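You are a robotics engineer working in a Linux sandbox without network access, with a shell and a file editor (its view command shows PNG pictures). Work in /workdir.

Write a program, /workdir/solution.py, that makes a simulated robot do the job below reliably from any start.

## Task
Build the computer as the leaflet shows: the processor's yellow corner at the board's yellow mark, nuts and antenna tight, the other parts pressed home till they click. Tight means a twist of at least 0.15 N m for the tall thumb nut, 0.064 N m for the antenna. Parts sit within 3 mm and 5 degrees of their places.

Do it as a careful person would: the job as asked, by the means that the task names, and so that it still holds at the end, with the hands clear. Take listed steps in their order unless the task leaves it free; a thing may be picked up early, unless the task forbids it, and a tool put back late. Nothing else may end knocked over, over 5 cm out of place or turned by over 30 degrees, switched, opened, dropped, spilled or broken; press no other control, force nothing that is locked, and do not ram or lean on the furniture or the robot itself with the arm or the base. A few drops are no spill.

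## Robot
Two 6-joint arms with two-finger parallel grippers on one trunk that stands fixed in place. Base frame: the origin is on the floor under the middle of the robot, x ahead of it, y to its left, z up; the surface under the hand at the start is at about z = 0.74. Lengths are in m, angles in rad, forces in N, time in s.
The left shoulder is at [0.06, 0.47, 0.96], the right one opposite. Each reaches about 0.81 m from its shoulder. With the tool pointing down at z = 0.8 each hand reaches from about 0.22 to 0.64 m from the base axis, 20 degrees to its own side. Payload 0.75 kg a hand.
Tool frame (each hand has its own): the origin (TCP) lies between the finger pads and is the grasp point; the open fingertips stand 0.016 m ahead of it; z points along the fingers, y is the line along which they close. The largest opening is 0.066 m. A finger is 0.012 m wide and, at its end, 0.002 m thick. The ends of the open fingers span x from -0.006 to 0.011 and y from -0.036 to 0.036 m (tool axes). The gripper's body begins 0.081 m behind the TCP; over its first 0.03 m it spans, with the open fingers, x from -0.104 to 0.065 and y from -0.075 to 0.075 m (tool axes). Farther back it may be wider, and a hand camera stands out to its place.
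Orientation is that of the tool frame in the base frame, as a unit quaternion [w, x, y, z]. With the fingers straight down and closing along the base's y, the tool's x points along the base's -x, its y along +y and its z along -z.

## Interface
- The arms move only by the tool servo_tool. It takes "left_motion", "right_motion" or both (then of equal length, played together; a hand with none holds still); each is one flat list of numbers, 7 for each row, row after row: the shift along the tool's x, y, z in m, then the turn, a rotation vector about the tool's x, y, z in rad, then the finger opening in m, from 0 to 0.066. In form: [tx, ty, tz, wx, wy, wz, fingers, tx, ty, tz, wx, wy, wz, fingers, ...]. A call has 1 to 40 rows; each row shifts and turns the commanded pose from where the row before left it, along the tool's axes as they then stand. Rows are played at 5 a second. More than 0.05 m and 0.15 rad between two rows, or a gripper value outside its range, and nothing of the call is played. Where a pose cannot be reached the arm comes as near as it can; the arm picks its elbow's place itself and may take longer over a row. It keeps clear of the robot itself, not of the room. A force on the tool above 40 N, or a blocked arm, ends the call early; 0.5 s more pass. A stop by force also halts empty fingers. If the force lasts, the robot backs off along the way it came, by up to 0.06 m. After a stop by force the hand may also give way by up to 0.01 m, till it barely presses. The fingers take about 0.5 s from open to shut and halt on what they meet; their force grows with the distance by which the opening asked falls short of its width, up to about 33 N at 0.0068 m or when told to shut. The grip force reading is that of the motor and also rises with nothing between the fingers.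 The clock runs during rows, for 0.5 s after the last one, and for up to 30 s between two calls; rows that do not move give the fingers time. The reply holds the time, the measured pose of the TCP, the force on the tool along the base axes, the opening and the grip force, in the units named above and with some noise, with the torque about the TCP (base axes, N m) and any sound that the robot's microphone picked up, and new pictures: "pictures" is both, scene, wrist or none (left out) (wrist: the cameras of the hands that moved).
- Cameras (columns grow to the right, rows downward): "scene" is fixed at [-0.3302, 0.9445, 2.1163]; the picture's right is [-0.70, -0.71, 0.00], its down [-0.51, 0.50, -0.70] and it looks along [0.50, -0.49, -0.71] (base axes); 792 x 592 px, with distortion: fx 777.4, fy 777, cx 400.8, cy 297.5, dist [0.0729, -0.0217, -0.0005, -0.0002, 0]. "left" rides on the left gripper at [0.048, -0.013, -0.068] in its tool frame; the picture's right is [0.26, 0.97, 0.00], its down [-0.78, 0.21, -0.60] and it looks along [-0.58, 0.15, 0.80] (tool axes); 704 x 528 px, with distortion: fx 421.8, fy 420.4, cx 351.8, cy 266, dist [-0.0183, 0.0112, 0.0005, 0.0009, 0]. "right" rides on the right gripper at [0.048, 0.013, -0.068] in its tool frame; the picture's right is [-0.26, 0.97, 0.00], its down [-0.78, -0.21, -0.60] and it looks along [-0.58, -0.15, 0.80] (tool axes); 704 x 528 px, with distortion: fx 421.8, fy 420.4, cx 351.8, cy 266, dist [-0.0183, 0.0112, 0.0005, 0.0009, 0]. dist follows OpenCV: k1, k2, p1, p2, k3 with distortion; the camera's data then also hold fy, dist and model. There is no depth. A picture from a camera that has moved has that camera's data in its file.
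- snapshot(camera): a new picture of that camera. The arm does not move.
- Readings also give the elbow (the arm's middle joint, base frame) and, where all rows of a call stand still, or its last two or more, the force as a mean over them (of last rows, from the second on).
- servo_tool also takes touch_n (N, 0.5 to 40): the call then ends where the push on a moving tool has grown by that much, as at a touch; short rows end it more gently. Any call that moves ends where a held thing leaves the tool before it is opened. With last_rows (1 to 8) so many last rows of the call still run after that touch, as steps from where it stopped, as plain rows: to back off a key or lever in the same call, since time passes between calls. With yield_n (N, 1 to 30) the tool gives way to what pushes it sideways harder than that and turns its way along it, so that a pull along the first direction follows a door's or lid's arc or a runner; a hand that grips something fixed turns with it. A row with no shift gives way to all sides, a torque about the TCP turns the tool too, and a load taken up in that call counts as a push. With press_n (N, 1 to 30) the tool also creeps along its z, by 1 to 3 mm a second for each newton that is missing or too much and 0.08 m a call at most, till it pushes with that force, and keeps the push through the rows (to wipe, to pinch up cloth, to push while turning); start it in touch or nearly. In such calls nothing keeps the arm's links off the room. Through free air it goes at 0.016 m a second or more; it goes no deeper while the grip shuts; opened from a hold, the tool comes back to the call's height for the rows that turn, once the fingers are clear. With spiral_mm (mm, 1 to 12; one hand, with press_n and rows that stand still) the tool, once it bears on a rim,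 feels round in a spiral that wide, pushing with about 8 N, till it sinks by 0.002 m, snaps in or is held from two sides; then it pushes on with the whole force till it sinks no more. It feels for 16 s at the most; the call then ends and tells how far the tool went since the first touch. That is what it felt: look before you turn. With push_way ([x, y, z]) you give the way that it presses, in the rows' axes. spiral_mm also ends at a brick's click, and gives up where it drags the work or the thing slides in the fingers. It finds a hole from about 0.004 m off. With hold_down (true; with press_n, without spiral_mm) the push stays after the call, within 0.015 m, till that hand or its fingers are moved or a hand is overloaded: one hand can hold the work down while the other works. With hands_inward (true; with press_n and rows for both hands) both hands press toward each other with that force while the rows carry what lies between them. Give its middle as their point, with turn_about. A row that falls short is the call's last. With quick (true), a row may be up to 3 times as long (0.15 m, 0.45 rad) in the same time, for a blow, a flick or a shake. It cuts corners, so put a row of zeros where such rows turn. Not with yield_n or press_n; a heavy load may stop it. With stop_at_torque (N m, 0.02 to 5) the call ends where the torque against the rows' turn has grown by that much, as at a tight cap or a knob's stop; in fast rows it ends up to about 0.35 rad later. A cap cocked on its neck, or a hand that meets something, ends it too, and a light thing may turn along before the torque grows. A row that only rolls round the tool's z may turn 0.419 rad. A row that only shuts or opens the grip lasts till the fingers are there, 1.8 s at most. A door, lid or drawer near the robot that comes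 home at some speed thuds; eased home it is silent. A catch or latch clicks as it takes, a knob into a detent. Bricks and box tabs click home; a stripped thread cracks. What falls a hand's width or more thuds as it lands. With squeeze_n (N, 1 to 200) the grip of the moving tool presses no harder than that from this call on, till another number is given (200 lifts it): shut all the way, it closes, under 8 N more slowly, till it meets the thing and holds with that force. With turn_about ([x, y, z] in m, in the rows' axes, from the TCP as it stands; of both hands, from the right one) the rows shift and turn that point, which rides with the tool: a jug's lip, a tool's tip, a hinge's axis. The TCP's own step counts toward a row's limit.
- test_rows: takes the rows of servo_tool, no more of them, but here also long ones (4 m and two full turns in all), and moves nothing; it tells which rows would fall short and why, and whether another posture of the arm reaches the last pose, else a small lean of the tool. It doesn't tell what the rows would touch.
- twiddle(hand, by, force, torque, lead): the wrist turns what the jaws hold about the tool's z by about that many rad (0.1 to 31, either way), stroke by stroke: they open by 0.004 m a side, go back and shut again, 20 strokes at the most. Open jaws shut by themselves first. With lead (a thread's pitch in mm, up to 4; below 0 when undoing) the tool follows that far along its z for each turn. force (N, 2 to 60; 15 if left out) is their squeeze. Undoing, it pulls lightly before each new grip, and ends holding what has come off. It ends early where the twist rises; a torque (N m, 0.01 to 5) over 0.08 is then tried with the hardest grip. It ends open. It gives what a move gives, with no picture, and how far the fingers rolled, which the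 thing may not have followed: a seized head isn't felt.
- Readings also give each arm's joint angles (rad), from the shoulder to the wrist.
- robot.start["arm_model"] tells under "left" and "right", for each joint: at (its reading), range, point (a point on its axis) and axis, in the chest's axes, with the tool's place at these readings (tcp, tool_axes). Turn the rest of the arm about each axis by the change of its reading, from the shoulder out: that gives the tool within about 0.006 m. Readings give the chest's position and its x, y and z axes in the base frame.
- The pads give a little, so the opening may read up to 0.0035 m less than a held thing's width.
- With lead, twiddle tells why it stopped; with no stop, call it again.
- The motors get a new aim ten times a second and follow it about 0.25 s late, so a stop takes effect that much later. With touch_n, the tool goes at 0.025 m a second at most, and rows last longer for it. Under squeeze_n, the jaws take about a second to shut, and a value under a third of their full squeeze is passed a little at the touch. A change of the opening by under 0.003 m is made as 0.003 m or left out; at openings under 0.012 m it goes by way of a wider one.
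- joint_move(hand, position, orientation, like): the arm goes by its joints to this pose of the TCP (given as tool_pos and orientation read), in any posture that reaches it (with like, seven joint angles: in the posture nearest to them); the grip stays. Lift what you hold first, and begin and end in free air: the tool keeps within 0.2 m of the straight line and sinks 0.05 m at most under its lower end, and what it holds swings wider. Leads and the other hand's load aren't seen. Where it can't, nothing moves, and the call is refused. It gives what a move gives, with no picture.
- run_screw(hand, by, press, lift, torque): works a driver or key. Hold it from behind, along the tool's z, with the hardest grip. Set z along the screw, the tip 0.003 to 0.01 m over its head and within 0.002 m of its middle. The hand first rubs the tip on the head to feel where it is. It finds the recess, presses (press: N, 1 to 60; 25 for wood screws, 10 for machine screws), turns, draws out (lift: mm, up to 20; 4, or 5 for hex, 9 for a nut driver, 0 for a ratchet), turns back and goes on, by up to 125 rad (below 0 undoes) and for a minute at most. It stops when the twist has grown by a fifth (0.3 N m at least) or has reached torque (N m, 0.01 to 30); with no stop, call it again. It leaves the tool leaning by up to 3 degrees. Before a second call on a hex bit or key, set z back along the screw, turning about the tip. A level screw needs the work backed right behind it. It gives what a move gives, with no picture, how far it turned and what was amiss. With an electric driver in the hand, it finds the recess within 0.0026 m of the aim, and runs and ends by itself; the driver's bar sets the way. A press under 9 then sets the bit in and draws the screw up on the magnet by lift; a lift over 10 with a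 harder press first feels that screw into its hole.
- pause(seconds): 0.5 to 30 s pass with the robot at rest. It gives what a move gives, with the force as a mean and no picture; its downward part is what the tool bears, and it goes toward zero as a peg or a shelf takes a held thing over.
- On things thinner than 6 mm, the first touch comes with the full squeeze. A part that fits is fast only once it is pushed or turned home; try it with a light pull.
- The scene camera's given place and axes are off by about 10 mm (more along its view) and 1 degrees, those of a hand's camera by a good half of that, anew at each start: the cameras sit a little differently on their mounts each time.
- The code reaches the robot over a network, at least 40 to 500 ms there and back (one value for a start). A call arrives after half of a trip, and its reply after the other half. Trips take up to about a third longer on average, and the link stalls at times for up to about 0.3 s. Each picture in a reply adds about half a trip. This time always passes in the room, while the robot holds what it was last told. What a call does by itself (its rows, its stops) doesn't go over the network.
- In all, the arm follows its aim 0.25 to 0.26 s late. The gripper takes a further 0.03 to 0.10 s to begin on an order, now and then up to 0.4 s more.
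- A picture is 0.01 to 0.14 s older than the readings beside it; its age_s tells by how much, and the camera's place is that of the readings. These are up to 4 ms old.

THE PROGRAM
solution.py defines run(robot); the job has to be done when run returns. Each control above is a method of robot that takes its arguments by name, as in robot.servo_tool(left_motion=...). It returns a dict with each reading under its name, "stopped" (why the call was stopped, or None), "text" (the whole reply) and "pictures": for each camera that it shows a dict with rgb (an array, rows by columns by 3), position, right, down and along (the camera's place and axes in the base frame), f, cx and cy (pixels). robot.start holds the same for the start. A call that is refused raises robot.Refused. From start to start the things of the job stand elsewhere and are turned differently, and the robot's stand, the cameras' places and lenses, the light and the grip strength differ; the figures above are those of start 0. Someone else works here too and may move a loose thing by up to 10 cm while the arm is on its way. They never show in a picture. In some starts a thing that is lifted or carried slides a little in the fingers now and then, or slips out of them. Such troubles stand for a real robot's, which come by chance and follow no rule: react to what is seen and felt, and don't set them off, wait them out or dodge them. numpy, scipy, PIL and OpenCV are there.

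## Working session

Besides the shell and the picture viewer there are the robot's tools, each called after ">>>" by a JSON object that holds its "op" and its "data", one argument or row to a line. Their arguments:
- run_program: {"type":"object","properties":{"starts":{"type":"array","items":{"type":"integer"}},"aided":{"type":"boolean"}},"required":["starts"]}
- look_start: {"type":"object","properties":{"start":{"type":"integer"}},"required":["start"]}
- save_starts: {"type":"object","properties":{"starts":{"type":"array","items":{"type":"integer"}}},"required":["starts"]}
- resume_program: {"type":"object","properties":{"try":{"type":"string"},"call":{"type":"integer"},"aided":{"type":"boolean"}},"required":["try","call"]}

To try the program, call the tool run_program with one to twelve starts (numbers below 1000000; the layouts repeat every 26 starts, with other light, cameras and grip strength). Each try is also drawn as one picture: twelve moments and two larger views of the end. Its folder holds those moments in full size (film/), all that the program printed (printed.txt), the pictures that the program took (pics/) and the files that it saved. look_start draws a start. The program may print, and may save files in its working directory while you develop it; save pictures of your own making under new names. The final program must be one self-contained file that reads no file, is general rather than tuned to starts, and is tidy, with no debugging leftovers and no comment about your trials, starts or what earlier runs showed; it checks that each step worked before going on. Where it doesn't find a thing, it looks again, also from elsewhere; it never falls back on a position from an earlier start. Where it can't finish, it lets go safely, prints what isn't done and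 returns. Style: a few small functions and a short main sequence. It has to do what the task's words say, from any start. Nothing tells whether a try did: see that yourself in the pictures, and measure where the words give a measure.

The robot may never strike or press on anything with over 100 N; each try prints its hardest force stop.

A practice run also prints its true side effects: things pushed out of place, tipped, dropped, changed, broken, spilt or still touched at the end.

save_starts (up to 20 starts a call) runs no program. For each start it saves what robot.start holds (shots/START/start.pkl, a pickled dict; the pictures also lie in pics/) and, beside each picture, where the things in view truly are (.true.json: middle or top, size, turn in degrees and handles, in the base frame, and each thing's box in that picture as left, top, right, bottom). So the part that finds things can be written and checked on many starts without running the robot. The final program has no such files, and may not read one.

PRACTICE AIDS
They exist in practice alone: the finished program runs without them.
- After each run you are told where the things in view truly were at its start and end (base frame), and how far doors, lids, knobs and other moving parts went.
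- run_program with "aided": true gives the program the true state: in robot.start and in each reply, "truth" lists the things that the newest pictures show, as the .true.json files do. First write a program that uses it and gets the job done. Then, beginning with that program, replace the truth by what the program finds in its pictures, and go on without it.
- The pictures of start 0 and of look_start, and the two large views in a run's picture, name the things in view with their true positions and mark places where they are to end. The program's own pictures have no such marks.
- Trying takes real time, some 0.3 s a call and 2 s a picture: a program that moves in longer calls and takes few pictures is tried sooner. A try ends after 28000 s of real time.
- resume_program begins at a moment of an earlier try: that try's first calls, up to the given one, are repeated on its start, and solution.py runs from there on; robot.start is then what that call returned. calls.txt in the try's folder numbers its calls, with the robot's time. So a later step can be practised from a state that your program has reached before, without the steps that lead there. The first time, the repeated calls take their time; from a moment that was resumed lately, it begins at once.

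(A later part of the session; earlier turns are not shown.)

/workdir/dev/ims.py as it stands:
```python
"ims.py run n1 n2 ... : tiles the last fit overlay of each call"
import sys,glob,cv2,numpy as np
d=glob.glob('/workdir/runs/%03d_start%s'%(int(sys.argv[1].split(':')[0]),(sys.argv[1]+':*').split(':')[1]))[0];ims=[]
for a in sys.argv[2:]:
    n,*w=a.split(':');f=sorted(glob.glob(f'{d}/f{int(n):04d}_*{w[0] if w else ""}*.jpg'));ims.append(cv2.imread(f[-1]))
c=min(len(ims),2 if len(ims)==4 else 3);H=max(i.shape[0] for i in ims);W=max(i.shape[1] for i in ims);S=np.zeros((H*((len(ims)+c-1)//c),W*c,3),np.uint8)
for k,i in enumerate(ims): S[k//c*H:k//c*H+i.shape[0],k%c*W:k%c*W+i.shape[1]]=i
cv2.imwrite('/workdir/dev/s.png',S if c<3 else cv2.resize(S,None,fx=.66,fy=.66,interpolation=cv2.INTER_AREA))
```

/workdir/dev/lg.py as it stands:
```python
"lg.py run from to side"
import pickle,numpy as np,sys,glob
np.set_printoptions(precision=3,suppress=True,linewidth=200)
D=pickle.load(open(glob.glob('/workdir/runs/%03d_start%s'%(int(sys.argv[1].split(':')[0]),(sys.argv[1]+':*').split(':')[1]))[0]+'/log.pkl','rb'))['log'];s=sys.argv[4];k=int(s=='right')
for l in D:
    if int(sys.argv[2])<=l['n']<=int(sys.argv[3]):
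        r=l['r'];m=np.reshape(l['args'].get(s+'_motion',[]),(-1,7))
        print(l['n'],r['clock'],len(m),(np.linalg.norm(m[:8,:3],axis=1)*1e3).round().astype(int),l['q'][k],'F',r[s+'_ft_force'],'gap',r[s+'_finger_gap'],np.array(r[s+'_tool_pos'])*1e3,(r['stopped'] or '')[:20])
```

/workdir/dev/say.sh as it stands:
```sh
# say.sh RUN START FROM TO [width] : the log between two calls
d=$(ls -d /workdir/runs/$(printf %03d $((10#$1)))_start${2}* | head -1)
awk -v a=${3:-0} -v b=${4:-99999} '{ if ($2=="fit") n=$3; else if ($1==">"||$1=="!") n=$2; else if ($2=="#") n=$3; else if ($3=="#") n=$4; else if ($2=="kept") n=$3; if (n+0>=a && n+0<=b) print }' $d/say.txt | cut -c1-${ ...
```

View /workdir/dev/s.png

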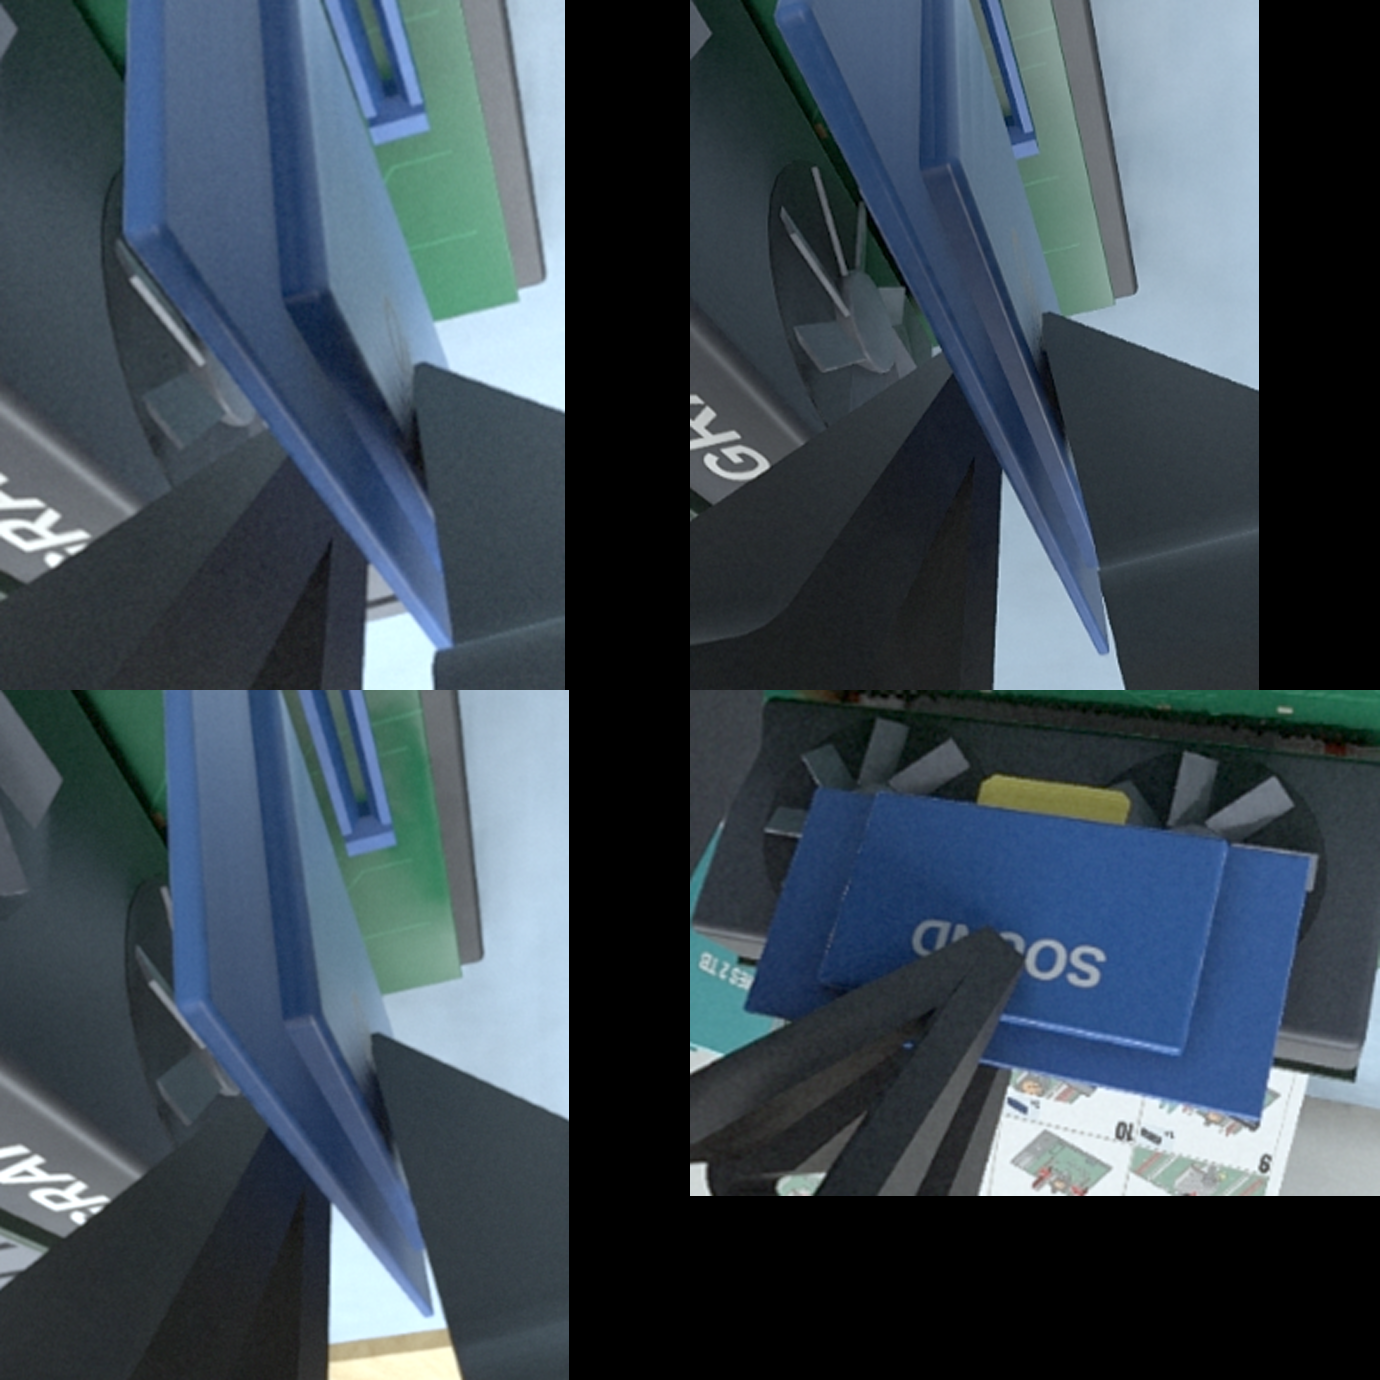

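```bash
cd /workdir && bash dev/say.sh 035 46 640 700 180 | grep -v "0.0 0 u" | head -50;  grep -n "holder" runs/035_start46/say.txt | head -12 | cut -c1-200
```

```text
   . fit 643 left board 0.73 900 u 0.9 [-0.1  0.3  0.1 -0.  -0.  -0. ]
   . fit 643 left drive 1.0 132 u 0.7 [-0.4 -0.1  0.2 -0.1  0.   0.4]
   . fit 644 right board 0.64 800 u 1.1 [ 0.3  0.2 -0.2  0.  -0.  -0.1]
   . fit 644 right board 0.64 800 u 0.5 [ 0.4  0.2 -0.1  0.  -0.  -0.2]
   . fit 644 right drive 0.82 200 u 0.9 [-0.   0.2 -0.3  0.1  0.3 -0.2]
  > 644 [ 0.6 -0.4  0.1  0.  -0.   0.2] [ 0.1 -0.3 -0.  -0.   0.3  0.4] [0.73 0.64 1.   0.82] F [-0.5 -0.3 -5. ] true z 11 [ 4.4 12.3 -0.9] 0
== kept 644 placed drive t 1119.1
   . ===== flash stick
   . left travel [0.3  0.46 1.02] spare 0.007 1
   . plan [ 0.   2.1 50.3  3.9 -3.9 89.9] 0.0 [0.86 0.57 1.67 0.01 0.79 0.07] [ 0.94  0.7   1.39  0.07  0.96 -0.57]
   . right travel [ 0.369 -0.104  0.896] spare 0.0043 3
   . fit 648 right holder 0.31 183 u 1.0 [-0.2 -0.9 -0.2 -0.1  0.   0. ]
   . fit 648 right holder 0.33 183 u 0.1 [-0.1 -1.2  0.   0.   0.   0.2]
648 mishap I have lost the holder
== kept 648 mishap  t 1127.9
   . right travel [ 0.288 -0.21   1.005] spare 0.007 1
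   . fit 656 right board 0.85 900 u 1.6 [ 0.2  0.2  0.5 -0.  -0.1  0.3]
   . fit 656 right processor stand 0.95 42 u 0.3 [-0.1 -0.1 -0.1 -0.   0.  -0. ]
   . fit 656 right memory rack 0.88 39 u 0.7 [-0.6  0.  -0.1 -0.   0.   0. ]
   . fit 656 right drive rack 0.84 119 u 3.7 [-2.5  0.  -0.6  0.1  0.1 -0.1]
   . fit 656 right card rack 0.81 188 u 0.8 [-0.2 -0.6 -0.   0.   0.   0. ]
   . fit 656 right heat sink 0.84 276 u 0.5 [-0.1 -0.3 -0.   0.   0.  -0. ]
   . fit 656 right holder 0.6 295 u 0.7 [-3.6  3.5 -0.   0.  -0.  -0.8]
   . fit 656 right holder 0.26 295 u 0.5 [ 1.7 -3.6  0.   0.  -0.  -1.6]
   . fit 656 right holder 0.62 298 u 3.5 [  1.1  25.5  -0.    0.   -0.  -12.5]
   . fit 656 right holder 0.44 269 u 4.4 [ 11.4  31.5  -0.   -0.    0.  -12.2]
   . recognise holder [(np.float64(0.6), 0.71, array([ 0.349, -0.134]), -45), (np.float64(0.26), 0.71, array([ 0.349, -0.134]), 135), (np.float64(0.62), 0.64, array([ 0.334, -0.15 
   . fit 656 right holder 0.6 295 u 0.7 [-3.6  3.5 -0.   0.  -0.  -0.8]
   . plan [ 0.   2.1 50.3  3.9 -3.9 89.9] 0.0 [0.86 0.57 1.67 0.01 0.8  0.12] [ 0.94  0.7   1.39  0.07  0.96 -0.57]
   . right travel [ 0.372 -0.107  0.896] spare 0.007 1
   . fit 658 right holder 0.22 186 u 1.0 [ 0.5 -0.4 -0.2 -0.  -0.  -0.1]
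   . fit 658 right holder 0.25 220 u 0.6 [ 2.2 -1.5 -0.   0.   0.   2.7]
658 mishap I have lost the holder
== kept 658 mishap  t 1144.0
   . right travel [ 0.29  -0.212  1.005] spare 0.007 1
   . fit 666 right board 0.81 900 u 1.3 [ 0.5 -0.3  0.2 -0.1 -0.1  0. ]
   . fit 666 right processor stand 0.83 42 u 0.2 [ 0.1 -0.1 -0.  -0.   0.  -0. ]
   . fit 666 right memory rack 0.87 37 u 0.8 [-0.7 -0.  -0.1 -0.   0.   0. ]
   . fit 666 right drive rack 0.84 121 u 0.8 [-0.5 -0.1 -0.1  0.   0.  -0. ]
   . fit 666 right card rack 0.82 191 u 0.2 [ 0.1 -0.   0.  -0.  -0.   0. ]
   . fit 666 right heat sink 0.84 275 u 0.2 [ 0.1  0.  -0.   0.   0.  -0. ]
   . fit 666 right holder 0.61 296 u 0.9 [ 0.   7.2 -0.   0.  -0.  -0.7]
   . fit 666 right holder 0.23 295 u 1.0 [-2.  -7.3  0.   0.  -0.  -1.8]
   . recognise holder [(np.float64(0.61), 0.71, array([ 0.344, -0.134]), -45), (np.float64(0.23), 0.71, array([ 0.344, -0.134]), 135)]
   . fit 666 right holder 0.61 296 u 0.9 [ 0.   7.2 -0.   0.  -0.  -0.7]
   . plan [ 0.   2.1 50.3  3.9 -3.9 89.9] 0.0 [0.86 0.57 1.67 0.   0.8  0.12] [ 0.94  0.7   1.39  0.07  0.96 -0.58]
   . right travel [ 0.372 -0.107  0.896] spare 0.007 1
   . fit 668 right holder 0.25 191 u 1.1 [ 0.4 -0.6 -0.2 -0.   0.  -0.1]
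   . fit 668 right holder 0.34 190 u 0.8 [-1.7 -1.8 -0.1 -0.   0.   3.5]
668 mishap I have lost the holder
138:   . fit 38 right holder 0.23 191 u 1.6 [-11.3  -5.5   0.3   0.    0.    3.1]
139:   . fit 38 right holder 0.29 192 u 2.3 [ 12.5 -12.8   0.2  -0.   -0.    3.2]
140:   . fit 38 right holder 0.22 200 u 1.1 [-6.3 -0.6 -0.1 -0.   0.   6. ]
141:   . fit 38 right holder 0.13 205 u 2.1 [ -9.    7.7  -0.1   0.   -0.  -12. ]
142:   . recognise holder [(np.float64(0.23), 0.7, array([ 0.745, -0.119]), 180), (np.float64(0.29), 0.7, array([ 0.745, -0.119]), 0), (np.float64(0.22), 0.69, array([ 0.74 , -0.247]), -60), (np.float
165:   . recognise holder []
181:   . fit 42 right holder 0.13 278 u 1.5 [-1.  12.   0.1  0.  -0.   0.3]
182:   . fit 42 right holder 0.14 291 u 0.2 [ 0.8  1.4 -0.   0.  -0.   0.3]
183:   . fit 42 right holder 0.15 198 u 0.9 [ 2.4 -7.3  0.  -0.  -0.   0.6]
184:   . fit 42 right holder 0.14 197 u 0.9 [-2.2  7.2  0.1  0.   0.   0.8]
185:   . recognise holder [(np.float64(0.13), 0.69, array([ 0.534, -0.695]), -90), (np.float64(0.14), 0.69, array([ 0.534, -0.695]), 90), (np.float64(0.15), 0.69, array([ 0.879, -0.525]), -15), (np.fl
202:   . fit 44 right holder 0.82 258 u 0.4 [-2.   1.4 -0.   0.  -0.   0.4]
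```

```bash
cd /workdir && grep -n "mishap" runs/035_start34/say.txt | head -3; awk '/===== processor/{f=1} f' runs/035_start34/say.txt | grep -v "0.0 0 u" | head -40 | cut -c1-180
```

```text
311:117 mishap I have lost the processor
312:== kept 117 mishap  t 230.4
342:141 mishap the fingers have missed the processor
   . ===== processor
   . plan [ -7.1   0.   22.2   0.  -35.    0. ] 0.0 [-0.21  1.11  0.79 -0.16  0.61  0.14] [-0.89  0.58  1.86  0.96  0.53 -1.78]
   . left travel [0.733 0.3   0.807] spare 0.007 2
   . fit 101 left processor stand 0.66 465 u 1.1 [-0.5  0.2 -0.1  0.   0.   0.5]
   . fit 103 left processor stand 0.51 554 u 2.0 [ 0.2  0.4 -0.5 -0.  -0.  -0.2]
   . fit 103 left processor stand 0.56 554 u 2.1 [ 0.4  0.4 -0.6 -0.  -0.  -0.5]
   . fit 103 left processor 0.59 379 u 1.0 [ 0.4  0.  -0.2 -0.2 -0.6 -0.3]
   . at grip [-0.2  0.7 -0.3 -0.  -0.2  0.3]
narrow # 112 p [732.9 301.5 778.9] lag [ 0.  4.  2. -7.  0. 12.] F [-10.9   2.5   2.2] gap 35.9
   . on ledge [ 0.8  0.6  0.5  0.3 -0.1 -0.5]
shut # 115 p [732.8 301.  776. ] lag [-1. 10. -6.  0. 10.  1.] F [-9.6  2.7  5.4] gap 32.8
== kept 116 picked processor t 228.1
   . left travel [0.426 0.147 0.812] spare 0.0059 2
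  ! 117 servo_tool {} stopped in row 5 (left hand): the held thing left the tool; the commanded pose is now the measured one []
117 mishap I have lost the processor
== kept 117 mishap  t 230.4
   . left travel [0.582 0.268 0.992] spare 0.007 1
   . fit 124 left processor stand 0.67 69 u 2.4 [ 0.1  3.3  0.9  0.2 -0.1  0.2]
   . fit 124 left card rack 0.69 38 u 1.0 [ 1.  -0.8  1.4 -0.1 -0.1  0. ]
   . fit 124 left cooler 0.36 432 u 1.7 [-1.6  0.2 -0.1 -0.   0.1 -0.2]
   . fit 124 left thumb nut 0.2 10 u 0.2 [-0.2 -0.  -0.  -0.   0.   0. ]
   . fit 124 left processor 0.95 149 u 0.5 [ 1.1  0.6  0.1 -0.   0.  -3.5]
   . fit 124 left processor 0.88 146 u 0.5 [ 0.5 -1.1  0.   0.   0.  -3.4]
   . fit 124 left processor 0.87 148 u 1.5 [ 3.3 -3.1  0.1 -0.  -0.  11.5]
   . fit 124 left processor 0.89 145 u 0.5 [-1.1 -0.5  0.   0.  -0.  -3.4]
   . recognise processor [(np.float64(0.95), 0.68, array([0.697, 0.266]), 150), (np.float64(0.88), 0.62, array([0.697, 0.266]), -120), (np.float64(0.87), 0.61, array([0.691, 0.266]
   . fit 124 left processor 0.95 149 u 0.5 [ 1.1  0.6  0.1 -0.   0.  -3.5]
   . yellow [523.884   5.249   1.015   3.661]
   . fit 124 left processor 0.96 149 u 0.1 [ 0.   0.   0.1 -0.   0.  -0. ]
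   . plan [  4.2  -0.   22.5  39.   -0.  175.7] 0.0 [-0.25  1.13  0.75 -0.26  0.83  0.42] [-0.59  0.98  0.96 -0.33  1.54  2.58]
   . left travel [0.692 0.268 0.792] spare 0.007 1
   . fit 126 left processor 0.66 353 u 1.9 [-0.1 -1.5 -0.2  0.1 -0.   0.1]
   . fit 128 left processor 0.64 384 u 1.2 [ 0.3  0.1 -0.3  0.  -0.  -0.1]
   . fit 128 left processor 0.64 384 u 0.5 [ 0.4  0.1 -0.2  0.  -0.  -0.1]
   . at grip [ 1.2  0.1  0.6 -0.  -0.1 -0.4]
narrow # 138 p [693.  268.5 762.8] lag [-0.  6. -3.  2.  5.  1.] F [ 9.4 -1.8  1. ] gap 36.1
   . on ledge [-1.5  1.  -1.9 -0.2 -0.2 -0.2]
shut # 141 p [693.8 268.6 763.3] lag [-1.  9.  7.  1. -4.  1.] F [-19.2   3.9   3.1] gap 0.0
141 mishap the fingers have missed the processor
== kept 141 mishap  t 264.6
```

```bash
cd /workdir && python3 dev/ims.py 35:46 44:holder 648 656:holder 666:holder; sed -n 200,245p runs/035_start46/say.txt | grep -v "0.0 0 u" | cut -c1-170 | head -50
```

```text
   . recognise drive rack [(np.float64(0.91), 0.58, array([ 0.495, -0.184]), 45), (np.float64(0.45), 0.58, array([ 0.495, -0.172]), 105), (np.float64(0.91), 0.58, array([
   . fit 44 right drive rack 0.91 299 u 4.9 [ 10.4   0.3  -0.1  -0.   -0.  -37.3]
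   . fit 44 right holder 0.82 258 u 0.4 [-2.   1.4 -0.   0.  -0.   0.4]
   . fit 44 right holder 0.36 266 u 0.3 [ 1.9 -1.3 -0.  -0.   0.   0.3]
   . fit 44 right holder 0.82 258 u 2.7 [ -0.6 -21.6  -0.1   0.   -0.    0.4]
   . fit 44 right holder 0.36 266 u 2.7 [ 0.6 21.6 -0.  -0.   0.   0.3]
   . recognise holder [(np.float64(0.82), 0.73, array([ 0.344, -0.093]), -30), (np.float64(0.36), 0.73, array([ 0.344, -0.093]), 150), (np.float64(0.82), 0.64, array([ 0.
   . fit 44 right holder 0.82 258 u 0.4 [-2.   1.4 -0.   0.  -0.   0.4]
   . right travel [ 0.3  -0.46  1.02] spare 0.007 1
== kept 46 surveyed  t 107.4
   . move holder 0.0662 [ 0.   5.1 22.7 -3.9  3.9 89.9] 0.0 [ 19.8 -34.8   0.    0.    0.  -12. ]
   . right travel [ 0.345 -0.087  0.895] spare 0.007 1
   . fit 48 right holder 0.59 423 u 2.2 [-0.5 -1.4 -1.4 -0.2 -0.  -0. ]
   . fit 48 right holder 0.56 424 u 1.5 [-0.5 -1.4 -1.  -0.1 -0.1 -0.1]
   . fit 50 right holder 0.59 591 u 3.0 [ 0.4 -0.1 -1.6 -0.1 -0.  -0. ]
   . fit 50 right holder 0.59 590 u 3.0 [ 0.4 -0.1 -1.6 -0.1 -0.1 -0. ]
   . at grip [ 2.7  0.7  3.4 -0.   0.5 -0.4]
shut # 61 p [343.5 -89.1 759.2] lag [ 0.  4.  0. -1. -0.  5.] F [-5.2 -5.9  3.5] gap 35.3
drag # 62 p [ 343.6 -113.1  759.6] lag [ -3. -33.   1.  -4.   4.  18.] F [ 8.1 11.4 -7.4] gap 35.3
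drag # 63 p [ 347.7 -126.7  764.4] lag [ -2. -31.   5.  -2.   1.  10.] F [ 9.6 10.4 -6.6] gap 35.3
   . fit 67 right holder 0.5 428 u 1.0 [-1.   3.9  0.2  0.  -0.  -0.5]
   . fit 67 right holder 0.5 428 u 0.5 [-1.   3.9  0.2  0.  -0.  -0.5]
   . slid holder [-0.2  4.8 -0.3 -0.  -0.  -1. ] from home [ 20.6 -30.   -0.3  -0.   -0.  -13. ]
   . right travel [ 0.3  -0.46  1.02] spare 0.0064 1
   . left travel [0.489 0.091 0.828] spare 0.007 1
   . fit 71 left board 0.86 900 u 3.1 [ 2.3  0.6  1.3 -0.   0.   0.3]
   . fit 73 left board 0.86 900 u 1.4 [ 0.4 -0.2  0.1  0.   0.   0. ]
   . at grip [ 0.7  1.4  1.2 -0.   0.1 -0.5]
shut # 84 p [490.   89.5 779. ] lag [  2. -26.   2.  -4.  -4.  -2.] F [ 0.1 -2.  -0.3] gap 8.7
drag # 85 p [477.   97.2 779. ] lag [-21. -37.  16.   1.   8.  27.] F [20.  -9.3 -4.4] gap 8.7
drag # 86 p [455.9 103.2 779.2] lag [-32. -36.   9.  -0.  16.  21.] F [20.5 -5.2 -1.4] gap 8.9
drag # 87 p [430.6 104.1 779.5] lag [-35. -37.   8.  -4.  12.  16.] F [19.6 -5.3 -5.7] gap 8.9
drag # 88 p [404.7 100.5 783.8] lag [-29. -30.   9. -12.  11.   4.] F [19.4 -5.2 -7.6] gap 8.7
drag # 89 p [381.   99.8 783.4] lag [-32. -23.   5.  -6.  14.  -2.] F [20.4 -5.1 -8.5] gap 8.7
drag # 90 p [360.8  97.5 782.9] lag [-34. -22.  12.  -3.  14.   1.] F [17.9 -3.2 -6.6] gap 8.7
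   . fit 94 left board 0.89 900 u 2.0 [-0.1  3.5  0.6 -0.   0.   0.7]
   . slid board [ 2.8  2.8  0.1 -0.  -0.   1.1] from home [-125.3   19.1   -0.5   -0.1    0.    -4.9]
== kept 94 drawn  t 181.8
   . ===== processor
   . plan [ -2.6   0.   22.4   0.  -20.    0. ] 0.0 [-0.38  0.89  1.16  0.13  0.76 -0.44] [-0.86  0.71  1.49  0.36  0.72 -1.09]
   . left travel [0.631 0.282 0.809] spare 0.0069 2
   . fit 96 left processor stand 0.66 385 u 2.5 [-0.8  0.1 -2.1  0.1  0.2  0.1]
   . fit 98 left processor stand 0.53 628 u 1.2 [ 0.1 -0.1 -0.2  0.   0.  -0.1]
   . fit 98 left processor stand 0.53 628 u 1.1 [ 0.2 -0.1 -0.3  0.   0.  -0.1]
   . fit 98 left processor 0.41 482 u 1.0 [ 0.2 -0.   0.1 -0.3 -0.9 -0.2]
   . at grip [-0.3  0.1 -0.5  0.1 -0.1 -0.1]
```

View /workdir/dev/s.png

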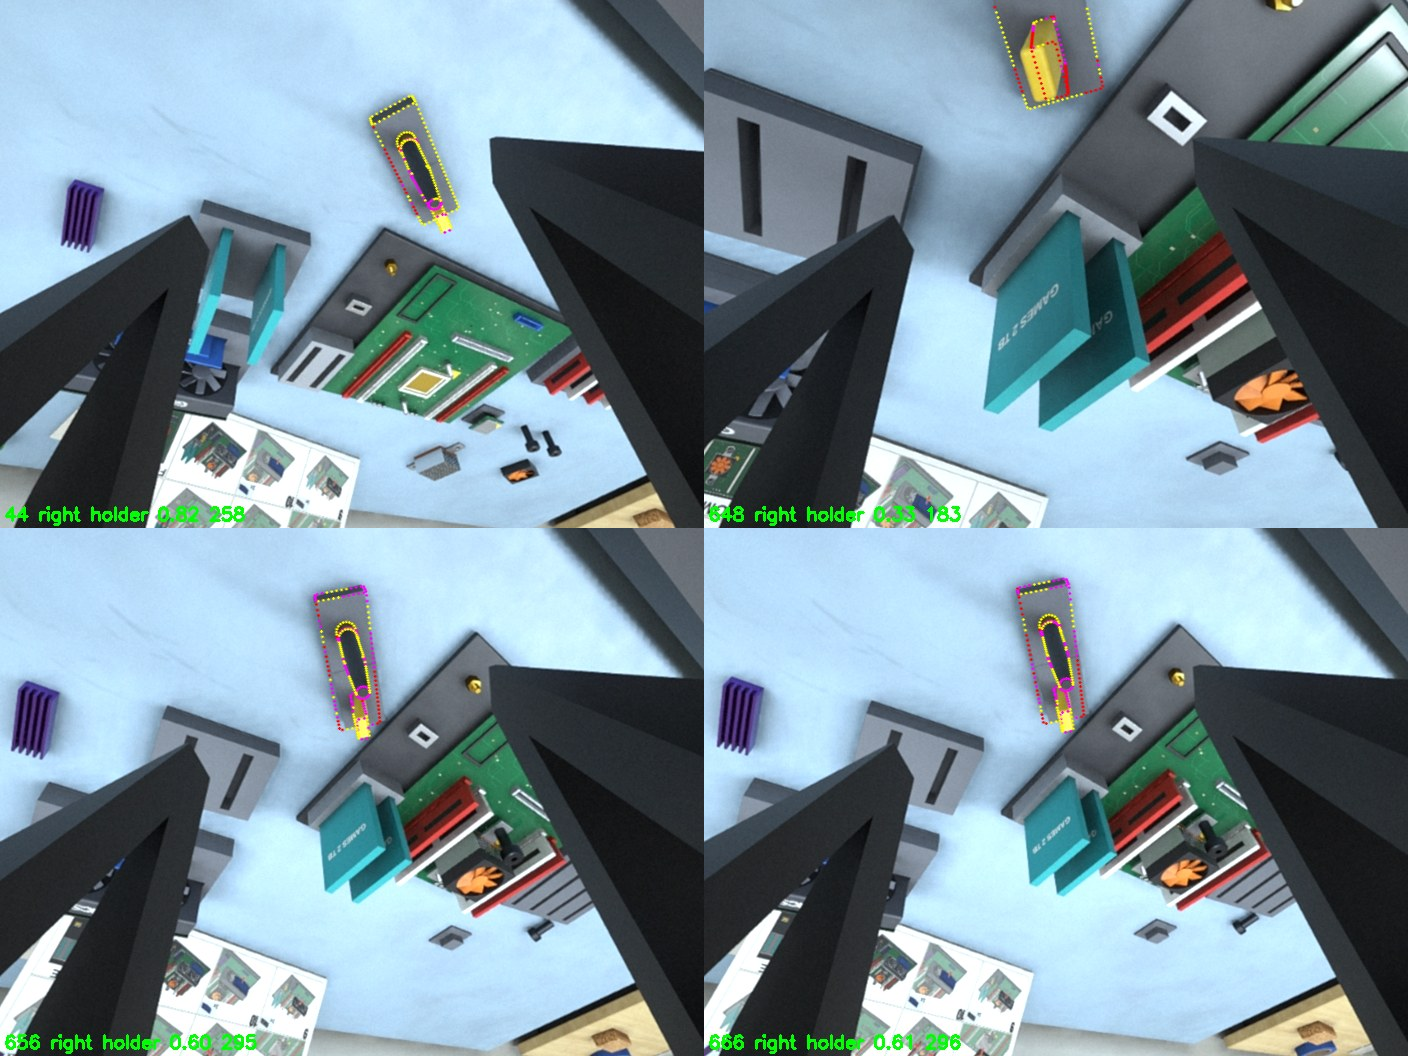

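```bash
cd /workdir && for s in 67 29 38 50 35 34 31 46 39 75 33; do echo "== $s"; grep -E "^drag|\. move|\. slid|^shut" runs/035_start$s/say.txt | awk '/move/{print substr($0,5,110)} /^shut/{sh=$0} /^drag/{ if (sh!="") {split(sh,a,"[][]"); printf "   %s |", a[2]; sh=""}; split($0,a,"[][]"); split(a[2],b," "); printf " %s", b[3]} /slid/{print "\n" substr($0,5,120)}'; done
```

```text
== 67
   536.9  24.9 779.1 | 779.3 779.7 780.1 780.6 781.1 782.1 781.5 781.1 781.4 781.2
 slid board [-0.7  1.1  0.1 -0.   0.   0.5] from home [-235.3    4.9   -0.4    0.     0.    -1.6]
 move card rack 3.1868 [ -0.   -8.6  51.   31.3 -31.3  86. ] -25.0 [-21.9 -28.7   0.    0.    0.  -42. ]
    684.8 -286.4  793.6 | 793.4 793.7
 slid card rack [-1.3  0.9 -1.6 -0.1  0.2  1.4] from home [-22.2 -27.1  -1.6  -0.    0.2 -40.6]
 move card rack 1.4116 [ -0.  -48.7  51.5  23.5 -23.5  87.8] 0.0 [-21.9 -28.7   0.    0.    0.  -24. ]
    643.2 -321.7  793.5 | 793.8 795.5
 slid card rack [-3.2 -2.9 -1.6 -0.   0.2 -0.5] from home [-26.  -30.   -1.6   0.    0.2 -24.5]
== 29
 move holder 0.1703 [ 0.   6.6 22.6 -7.9  7.9 89.8] 0.0 [-10.3 -21.7   0.    0.    0.   12. ]
    326.1 -164.1  761.8 | 761.6
 slid holder [-0.2  1.8 -0.7  0.  -0.  -3.5] from home [-10.9 -19.9  -0.7   0.   -0.    8.5]
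   485.   26.1 779.2 | 779.6 780.8 780.4 780.7 781.5 781.3 781.1 780.5
 slid board [-0.9 -1.8  0.1  0.  -0.   0.3] from home [-176.5   19.    -0.6    0.     0.    -4. ]
 move cooler 4.4038 [  0.   32.2  31.9 -39.  -39.  -83.7] 16.0 [-32.7  23.    0.    0.    0.   24. ]
   750.1 304.9 770.7 | 770.6 770.8
 slid cooler [ -1.8   0.1  -0.6  -0.    0.  -14.9] from home [-34.4  22.4  -0.6  -0.   -0.    9.1]
 move card rack 1.0779 [ -0.   -9.4  49.   15.7  15.7 -89. ] -10.0 [-38.9   9.5   0.    0.    0.  -24. ]
    611.2 -289.6  793.  | 792.4 793.9
 slid card rack [-2.1 -3.2 -0.8 -0.   0.1 -0.3] from home [-42.1   7.4  -0.8   0.    0.1 -24.3]
 move card rack 1.1307 [ 0.   0.5 50.8  7.9 -7.9 89.8] 0.0 [0. 0. 0. 0. 0. 0.]
    563.6 -268.4  795.7 | 796. 796. 796.
 slid card rack [ 1.5 -0.7 -0.8  0.   0.1 -0.3] from home [ 1.5 -0.7 -0.8  0.   0.1 -0.3]
== 38
   482.3  72.8 779.9 | 781. 780.9 781. 782.3 781.7 782.4
 slid board [1.7 1.3 0.3 0.  0.  0.8] from home [-131.6    3.3   -0.4    0.1    0.1   -0.1]
 move cooler 3.3403 [-30.9   0.   32.5   0.  -45.    0. ] -16.0 [-32.5  23.4   0.    0.    0.  -18. ]
   736.5 326.9 771.6 | 770.7 770.6
 slid cooler [ 3.2  4.  -0.9  0.1  0.1  9. ] from home [-28.2  26.2  -0.9   0.1   0.1  -9. ]
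== 50
 move holder 0.1895 [ 0.   5.1 22.7 -3.9  3.9 89.9] 0.0 [-26.4 -10.1   0.    0.    0.   12. ]
   271.1 -42.  761.7 | 762.1 762.
 slid holder [ 0.3  0.5 -0.5 -0.   0.   0. ] from home [-26.3  -9.5  -0.5  -0.    0.   12. ]
   488.6 122.4 779.4 | 780.6 780.6 781.1 782.1 782.6 782. 781.8
 slid board [-2.1 -0.3  0.1 -0.   0.   0.9] from home [-141.5    6.7   -0.6   -0.     0.    -2.4]
 move cooler 3.5501 [-30.9   0.   32.5   0.  -45.    0. ] -10.0 [-34.3  20.6   0.    0.    0.  -18. ]
   754.  375.  769.9 | 769.4 769.5
 slid cooler [ 0.2  3.6 -1.  -0.   0.1  8. ] from home [-33.   23.9  -1.   -0.    0.1 -10. ]
 move card rack 0.7519 [ -0.   -2.6  51.5  15.7 -15.7  89. ] 0.0 [-20.    0.6   0.    0.    0.  -12. ]
    588.5 -242.3  796.7 | 797. 797.1
 slid card rack [-2.2  1.  -0.8 -0.1  0.1  2. ] from home [-21.9   2.   -0.8  -0.1   0.1 -10. ]
== 35
   529.3  80.2 779.5 | 779.9 780. 780.2 781.1 781.4 780.7 781.4 781.5
 slid board [-0.4 -1.2  0.  -0.   0.   0.3] from home [-161.4    7.8   -0.3    0.    -0.     0.7]
 move card rack 1.9256 [ -0.  -13.   47.2  27.4  27.4 -86.9] -16.0 [-39.7   4.6   0.    0.    0.  -24. ]
    642.7 -278.4  789.3 | 789.5 791.8
 slid card rack [-0.5 -1.1 -0.9 -0.1  0.1 -0.7] from home [-40.6   3.8  -0.9  -0.    0.2 -24.7]
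 move card rack 1.3955 [ -0.  -11.9  47.9  23.5  23.5 -87.8] 0.0 [-19.9   2.3   0.    0.    0.   -6. ]
    596.5 -263.1  791.5 | 791.8 793.4
 slid card rack [-0.5  0.4 -0.9 -0.   0.2 -1.8] from home [-20.4   2.8  -0.9  -0.    0.2  -7.8]
== 34
 move holder 0.2212 [ 0.   5.1 22.7 -3.9  3.9 89.9] 0.0 [  3.6 -15.6   0.    0.    0.    0. ]
   353.6 -81.7 760.4 | 760.4
 slid holder [-1.8  2.6 -0.5 -0.1  0.   0.1] from home [  1.8 -13.   -0.5  -0.1   0.    0.1]
   485.2 130.  779.7 | 781.3 781.7 781.4 781.5 781.7 782. 782.4
 slid board [-1.7  0.1  0.2  0.  -0.   0.3] from home [-143.1   -7.4   -0.8   -0.1    0.     1.5]
 move card rack 3.0258 [ -0.   -8.6  51.   31.3 -31.3  86. ] -25.0 [-46.8 -17.5   0.    0.    0.  -36. ]
    644.8 -210.9  795.7 | 796.1 796.3
 slid card rack [ 1.3 -0.3 -0.4 -0.2  0.1 -0.4] from home [-45.9 -18.5  -0.4  -0.1   0.1 -36.4]
 move card rack 1.3492 [ -0.  -48.7  51.5  23.5 -23.5  87.8] 0.0 [-19.2   5.6   0.    0.    0.  -24. ]
    590.  -259.9  794.6 | 795. 795.9
 slid card rack [-0.  -2.4 -0.6 -0.1  0.1 -1.3] from home [-20.2   3.4  -0.6  -0.1   0.1 -25.3]
== 31
   492.4  31.4 780.  | 781.2 781.1 780.5 781.3 781.2 781.8 781.4 781.7 781.8
 slid board [ 0.4  1.2 -0.1  0.  -0.   0.5] from home [-182.3   -1.6   -0.4   -0.    -0.1    0.1]
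 move card rack 1.6962 [ 0.   3.6 49.6  0.  -0.  90. ] 0.0 [-36.4  16.6   0.    0.    0.  -36. ]
    623.5 -289.   795.6 | 795.7 795.5 795.8 799.1
 slid card rack [-1.5  6.8  0.8 -0.1 -0.1  5. ] from home [-33.6  23.    0.8  -0.2  -0.1 -31. ]
 move card rack 0.9748 [ 0.   2.1 50.3  3.9 -3.9 89.9] 0.0 [-18.2   8.3   0.    0.    0.    0. ]
    575.2 -265.3  796.7 | 798.7 796.9 797. 796.7
 slid card rack [ 4.1 -2.4  0.9 -0.2 -0.  -0.3] from home [-14.1   5.9   0.9  -0.2  -0.   -0.3]
== 46
 move holder 0.0662 [ 0.   5.1 22.7 -3.9  3.9 89.9] 0.0 [ 19.8 -34.8   0.    0.    0.  -12. ]
   343.5 -89.1 759.2 | 759.6 764.4
 slid holder [-0.2  4.8 -0.3 -0.  -0.  -1. ] from home [ 20.6 -30.   -0.3  -0.   -0.  -13. ]
   490.   89.5 779.  | 779. 779.2 779.5 783.8 783.4 782.9
 slid board [ 2.8  2.8  0.1 -0.  -0.   1.1] from home [-125.3   19.1   -0.5   -0.1    0.    -4.9]
 move card rack 1.0336 [ -0.   -4.2  51.6  19.6 -19.6  88.4] -10.0 [-20.    0.9   0.    0.    0.  -12. ]
    610.5 -207.3  796.  | 796. 796.
 slid card rack [-1.2 -0.6 -0.3 -0.2  0.1  0.4] from home [-21.3   0.5  -0.3  -0.2   0.1 -11.6]
== 39
 move holder 0.0397 [ 0.   5.1 22.7 -3.9  3.9 89.9] 0.0 [  1.5 -31.7   0.    0.    0.  -12. ]
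    368.9 -149.8  761.5 | 761.9 761.9
 slid holder [-1.4 -1.2 -0.6 -0.  -0.  -0.5] from home [ -0.2 -32.6  -0.6  -0.   -0.  -12.5]
   531.5  28.  778.6 | 779.5 780.7 781.2 781.7 782. 782. 782.4 782.5 782.4
 slid board [-0.8 -5.4 -0.2 -0.   0.   0.9] from home [-195.7   24.3   -0.8   -0.1   -0.    -0. ]
 move card rack 1.2764 [ -0.  -11.9  47.9  23.5  23.5 -87.8] -10.0 [-39.8  -3.8   0.    0.    0.  -18. ]
    650.1 -329.9  792.3 | 792.5 792.3
 slid card rack [ 0.8 -0.2 -0.6 -0.2  0.1  0.4] from home [-39.1  -4.1  -0.6  -0.2   0.2 -17.6]
== 75
 move holder 0.1301 [ 0.   6.6 22.6 -7.9  7.9 89.8] 0.0 [ -8.1 -26.8   0.    0.    0.   12. ]
    329.  -142.3  761.1 | 761.5 761.7
 slid holder [ 1.1 -0.7 -0.9  0.1  0.  -0.2] from home [ -6.9 -27.2  -0.9   0.1   0.   11.8]
   531.5  23.6 778.9 | 778.7 781.3 781.7 781.9 781.5 781.1 781.1 780.7 780.2
 slid board [ 0.4 -3.6  0.4  0.   0.   0.5] from home [-202.3   25.    -0.5    0.1    0.1   -5.1]
 move card rack 3.2449 [ -0.   -9.9  50.5  35.2 -35.2  84.9] -25.0 [-60.   1.   0.   0.   0. -30.]
    699.3 -324.9  790.3 | 791. 794.7 796.4
 slid card rack [ 2.5  2.  -2.4  0.   0.3 -0.6] from home [-56.9   1.5  -2.4   0.1   0.3 -30.6]
 move card rack 1.4209 [ -0.  -48.7  51.5  23.5 -23.5  87.8] 0.0 [-40.    0.7   0.    0.    0.  -18. ]
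== 33
   488.3  71.1 779.7 | 781. 781. 780.9 781.4 782.3 782.4 782.6
 slid board [-1.1 -0.7  0.   0.  -0.   1.3] from home [-137.3   -3.7   -0.2    0.1   -0.    -0.9]
 move card rack 2.2344 [ 0.   6.6 49.6 -7.9  7.9 89.8] 10.0 [-53.7  26.8   0.    0.    0.  -36. ]
    625.9 -289.7  793.2 | 793.1 793.3 793.7 800.4 808.
 slid card rack [ 0.5 11.6 -0.9  0.1  0.  10.9] from home [-46.4  35.9  -0.9   0.1  -0.  -25.1]
 move card rack 1.124 [ -0.   -1.1  51.2  11.8 -11.8  89.4] 0.0 [-17.8   9.    0.   -0.   -0.  -18. ]
 move card rack 1.0838 [ 0.   0.5 50.8  7.9 -7.9 89.8] 0.0 [-17.9   9.    0.   -0.   -0.  -12. ]
    564.4 -269.7  793.7 | 799.2 798.7
```

```bash
cd /workdir && for s in 67 29 38 50 35 34 31 46 39 75 33; do n=$(grep "picked graphics" runs/035_start$s/say.txt | head -1 | awk '{print $3}'); echo "== $s"; python3 dev/lg.py 35:$s $((n-1)) $((n+3)) right | cut -c1-170 | sed 's/\[[ 0-9]*\] \[/[/' ; done
```

```text
== 67
945 1638.5 2 [ 0.035  1.014  1.043  1.171  0.781 -1.658] F [-6.9, 0.6, 3.3] gap 0.0267 [ 706.4 -318.1  813.2] 
946 1641.3 11 [ 0.037  0.96   1.058  1.1    0.801 -1.571] F [16.9, 1.1, -10.9] gap 0.0267 [ 702.5 -318.4  834.6] 
947 1642.9 25 [ 0.036  0.946  0.988  0.976  0.909 -1.381] F [5.4, -0.9, -0.6] gap 0.0267 [ 696.8 -316.6  854.1] stopped in row 4 (ri
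948 1651.6 40 [ 0.772  0.532  1.51   1.175  0.613 -1.503] F [13.0, 10.9, -6.8] gap 0.0267 [413.3  22.  938.5] 
949 1655.8 18 [ 0.996  0.581  1.742  1.688  0.468 -2.066] F [-2.5, -2.4, 0.8] gap 0.0267 [295.3  57.9 859.2] 
== 29
982 1941.5 2 [ 0.168  0.883  1.055  0.529  1.083 -1.443] F [-8.8, -1.1, 1.5] gap 0.0266 [ 619.  -284.8  820.9] 
983 1944.5 11 [ 0.167  0.847  1.036  0.513  1.158 -1.421] F [1.0, 0.9, -10.7] gap 0.0266 [ 614.  -285.2  845.5] 
984 1949.7 21 [ 1.057  0.664  1.274  0.312  0.818 -0.686] F [2.1, 2.2, 1.5] gap 0.0266 [310.7  65.4 873.4] 
985 1955.4 0 [ 1.057  0.666  1.277  0.312  0.817 -0.686] F [-0.6, -1.1, 0.3] gap 0.0266 [310.4  64.6 871.1] 
986 1956.4 0 [ 1.057  0.666  1.277  0.312  0.817 -0.686] F [-0.4, -1.5, -0.1] gap 0.0266 [310.4  64.5 870.8] 
== 38
906 1918.0 2 [ 0.142  1.089  0.833  0.932  1.008 -1.618] F [-11.4, -1.3, 1.6] gap 0.0267 [ 675.2 -245.   811.7] 
907 1921.3 12 [ 0.141  1.043  0.83   0.897  1.05  -1.562] F [14.8, 2.1, -9.4] gap 0.0267 [ 673.2 -246.2  837.5] 
908 1922.9 22 [ 0.141  1.036  0.832  0.873  1.088 -1.508] F [-16.3, -2.1, -0.4] gap 0.0267 [ 665.8 -247.4  837.9] stopped in row 3 (ri
909 1932.0 40 [ 0.904  0.602  1.209  0.696  0.672 -1.052] F [14.2, 16.5, -4.5] gap 0.0267 [393.3  81.8 972.5] 
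910 1935.8 15 [ 1.004  0.734  1.37   1.044  0.424 -1.443] F [1.5, 2.6, 0.6] gap 0.0267 [343.8 107.3 862.1] 
== 50
961 1694.5 2 [ 0.17   0.929  1.11   0.877  1.056 -1.663] F [-2.3, -0.8, 2.9] gap 0.0267 [ 609.9 -239.9  812.6] 
962 1697.6 12 [ 0.171  0.882  1.112  0.842  1.098 -1.609] F [5.4, 1.4, -10.4] gap 0.0267 [ 606.2 -241.3  836.2] 
963 1703.0 23 [ 1.059  0.883  1.002  0.593  0.657 -0.873] F [0.2, 3.2, 1.4] gap 0.0267 [330.4 150.9 866.5] 
964 1705.7 0 [ 1.058  0.886  1.003  0.595  0.657 -0.873] F [-1.8, -3.7, -0.3] gap 0.0267 [330.7 150.3 864.2] 
965 1706.6 0 [ 1.058  0.886  1.003  0.595  0.657 -0.873] F [-3.0, -4.2, 0.4] gap 0.0267 [330.8 150.2 863.9] 
== 35
919 1814.8 2 [ 0.116  0.961  1.003  0.799  0.986 -1.536] F [8.9, -0.3, 3.7] gap 0.0265 [ 656.5 -280.5  818.4] 
920 1817.8 11 [ 0.116  0.92   1.002  0.766  1.033 -1.48 ] F [4.5, 0.0, -11.2] gap 0.0265 [ 652.2 -281.4  839.6] 
921 1819.6 22 [ 0.116  0.901  0.869  0.7    1.23  -1.318] F [7.6, -0.1, 0.1] gap 0.0265 [ 645.1 -279.8  885.7] stopped in row 5 (ri
922 1828.6 40 [ 0.932  0.71   0.96   0.48   0.955 -0.808] F [17.3, 22.4, -2.7] gap 0.0265 [380.8  88.7 964. ] 
923 1832.0 13 [ 0.984  0.804  1.154  0.623  0.661 -0.998] F [2.1, 4.5, 2.1] gap 0.0265 [356.8 105.4 860.1] 
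== 34
991 1808.8 2 [ 0.17   0.967  1.028  0.878  0.935 -1.503] F [-14.7, -2.2, 1.7] gap 0.0266 [ 650.1 -243.1  815.8] 
992 1811.7 11 [ 0.169  0.924  1.019  0.829  0.991 -1.429] F [-0.6, 0.8, -11.3] gap 0.0266 [ 646. -245.  839.] 
993 1813.4 23 [ 0.169  0.91   0.894  0.738  1.146 -1.255] F [7.3, 0.5, -0.4] gap 0.0266 [ 644.8 -246.1  877.8] stopped in row 5 (ri
994 1822.2 40 [ 0.926  0.805  0.775  0.492  1.002 -0.735] F [-11.9, -18.2, -5.1] gap 0.0266 [395.4 108.2 972.6] 
995 1825.7 14 [ 1.049  0.919  0.958  0.611  0.679 -0.894] F [2.0, 1.9, 0.8] gap 0.0266 [335.4 153.6 859.6] 
== 31
918 1962.8 2 [ 0.224  0.957  0.915  0.363  1.169 -1.375] F [0.8, -0.5, 4.3] gap 0.0266 [ 620.2 -275.2  807.8] 
919 1965.9 11 [ 0.225  0.933  0.886  0.351  1.247 -1.346] F [-1.0, -0.7, -11.4] gap 0.0266 [ 615.9 -276.2  829.4] 
920 1971.3 21 [ 1.128  0.664  1.279  0.124  0.815 -0.543] F [0.6, 3.5, 1.3] gap 0.0266 [294.8  67.4 866.5] 
921 1977.2 0 [ 1.128  0.666  1.286  0.124  0.812 -0.545] F [-0.6, 1.8, -0.1] gap 0.0266 [294.5  65.9 863.1] 
922 1978.4 0 [ 1.127  0.666  1.287  0.124  0.811 -0.545] F [-0.8, 0.1, -0.4] gap 0.0266 [294.5  65.7 862.8] 
== 46
864 1495.8 2 [ 0.234  0.974  0.938  0.663  1.041 -1.417] F [-14.3, -2.7, 2.7] gap 0.0266 [ 632.6 -224.8  817. ] 
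865 1499.0 12 [ 0.233  0.934  0.935  0.642  1.098 -1.374] F [2.2, 1.7, -10.9] gap 0.0266 [ 627.5 -225.9  839.4] 
866 1504.0 21 [ 1.044  0.824  1.039  0.349  0.73  -0.635] F [1.5, 2.1, 1.1] gap 0.0266 [349.5 118.3 870.9] 
867 1509.1 0 [ 1.044  0.826  1.043  0.351  0.729 -0.635] F [0.2, -0.4, 0.1] gap 0.0266 [349.3 117.4 868.5] 
868 1509.9 0 [ 1.043  0.826  1.043  0.351  0.729 -0.635] F [-0.7, -1.1, -0.1] gap 0.0266 [349.3 117.3 868.2] 
== 39
1018 1913.3 2 [ 0.056  0.935  1.014  0.644  0.986 -1.459] F [-7.2, -0.6, 3.1] gap 0.0266 [ 662.4 -336.5  815.1] 
1019 1916.3 11 [ 0.054  0.898  1.009  0.618  1.04  -1.422] F [3.6, 1.6, -10.5] gap 0.0266 [ 657.6 -337.8  835.4] 
1020 1918.0 23 [ 0.05   0.888  0.869  0.557  1.237 -1.281] F [9.1, 0.8, -1.0] gap 0.0266 [ 653.7 -340.3  877.8] stopped in row 5 (ri
1021 1927.0 40 [ 0.906  0.619  1.071  0.372  0.989 -0.796] F [15.4, 17.7, -2.5] gap 0.0266 [389.   48.  966.7] 
1022 1930.9 16 [ 1.034  0.702  1.299  0.475  0.637 -0.922] F [0.0, 2.4, 1.5] gap 0.0266 [327.   85.1 862.6] 
== 75
985 2088.2 2 [ 0.027  1.023  0.878  0.812  0.949 -1.344] F [1.0, 0.2, 2.8] gap 0.0266 [ 701.3 -335.1  824.6] 
986 2091.3 11 [ 0.026  1.011  0.877  0.782  0.994 -1.3  ] F [18.3, 0.7, -16.7] gap 0.0266 [ 694.  -335.7  828.3] 
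987 2092.9 25 [ 0.026  1.009  0.838  0.747  1.08  -1.239] F [9.9, 0.8, -1.9] gap 0.0266 [ 686.1 -333.9  837.4] stopped in row 3 (ri
988 2095.4 40 [ 0.024  1.005  0.828  0.716  1.177 -1.161] F [-8.2, -0.2, -1.9] gap 0.0266 [ 669.9 -334.2  838.9] stopped in row 7 (ri
989 2098.8 40 [ 0.023  0.998  0.823  0.702  1.268 -1.11 ] F [10.1, 0.3, -1.8] gap 0.0266 [ 653.6 -333.1  842.5] stopped in row 12 (r
== 33
896 1810.2 2 [ 0.133  1.012  0.86   0.705  1.284 -1.611] F [-18.5, -2.6, 1.5] gap 0.0266 [ 621.4 -269.5  823.4] 
897 1813.4 12 [ 0.133  0.98   0.836  0.682  1.351 -1.569] F [0.6, -0.2, -9.4] gap 0.0266 [ 617.4 -271.5  847.7] 
898 1818.8 22 [ 1.016  0.769  1.136  0.482  0.757 -0.759] F [0.7, 0.6, 0.3] gap 0.0266 [339.2 100.8 873.6] 
899 1824.6 0 [ 1.014  0.771  1.138  0.483  0.757 -0.759] F [-1.7, -2.0, -0.5] gap 0.0266 [339.8  99.7 871.2] 
900 1825.6 0 [ 1.014  0.772  1.138  0.483  0.756 -0.759] F [-2.4, -2.6, -0.5] gap 0.0266 [339.9  99.7 870.9] 
```

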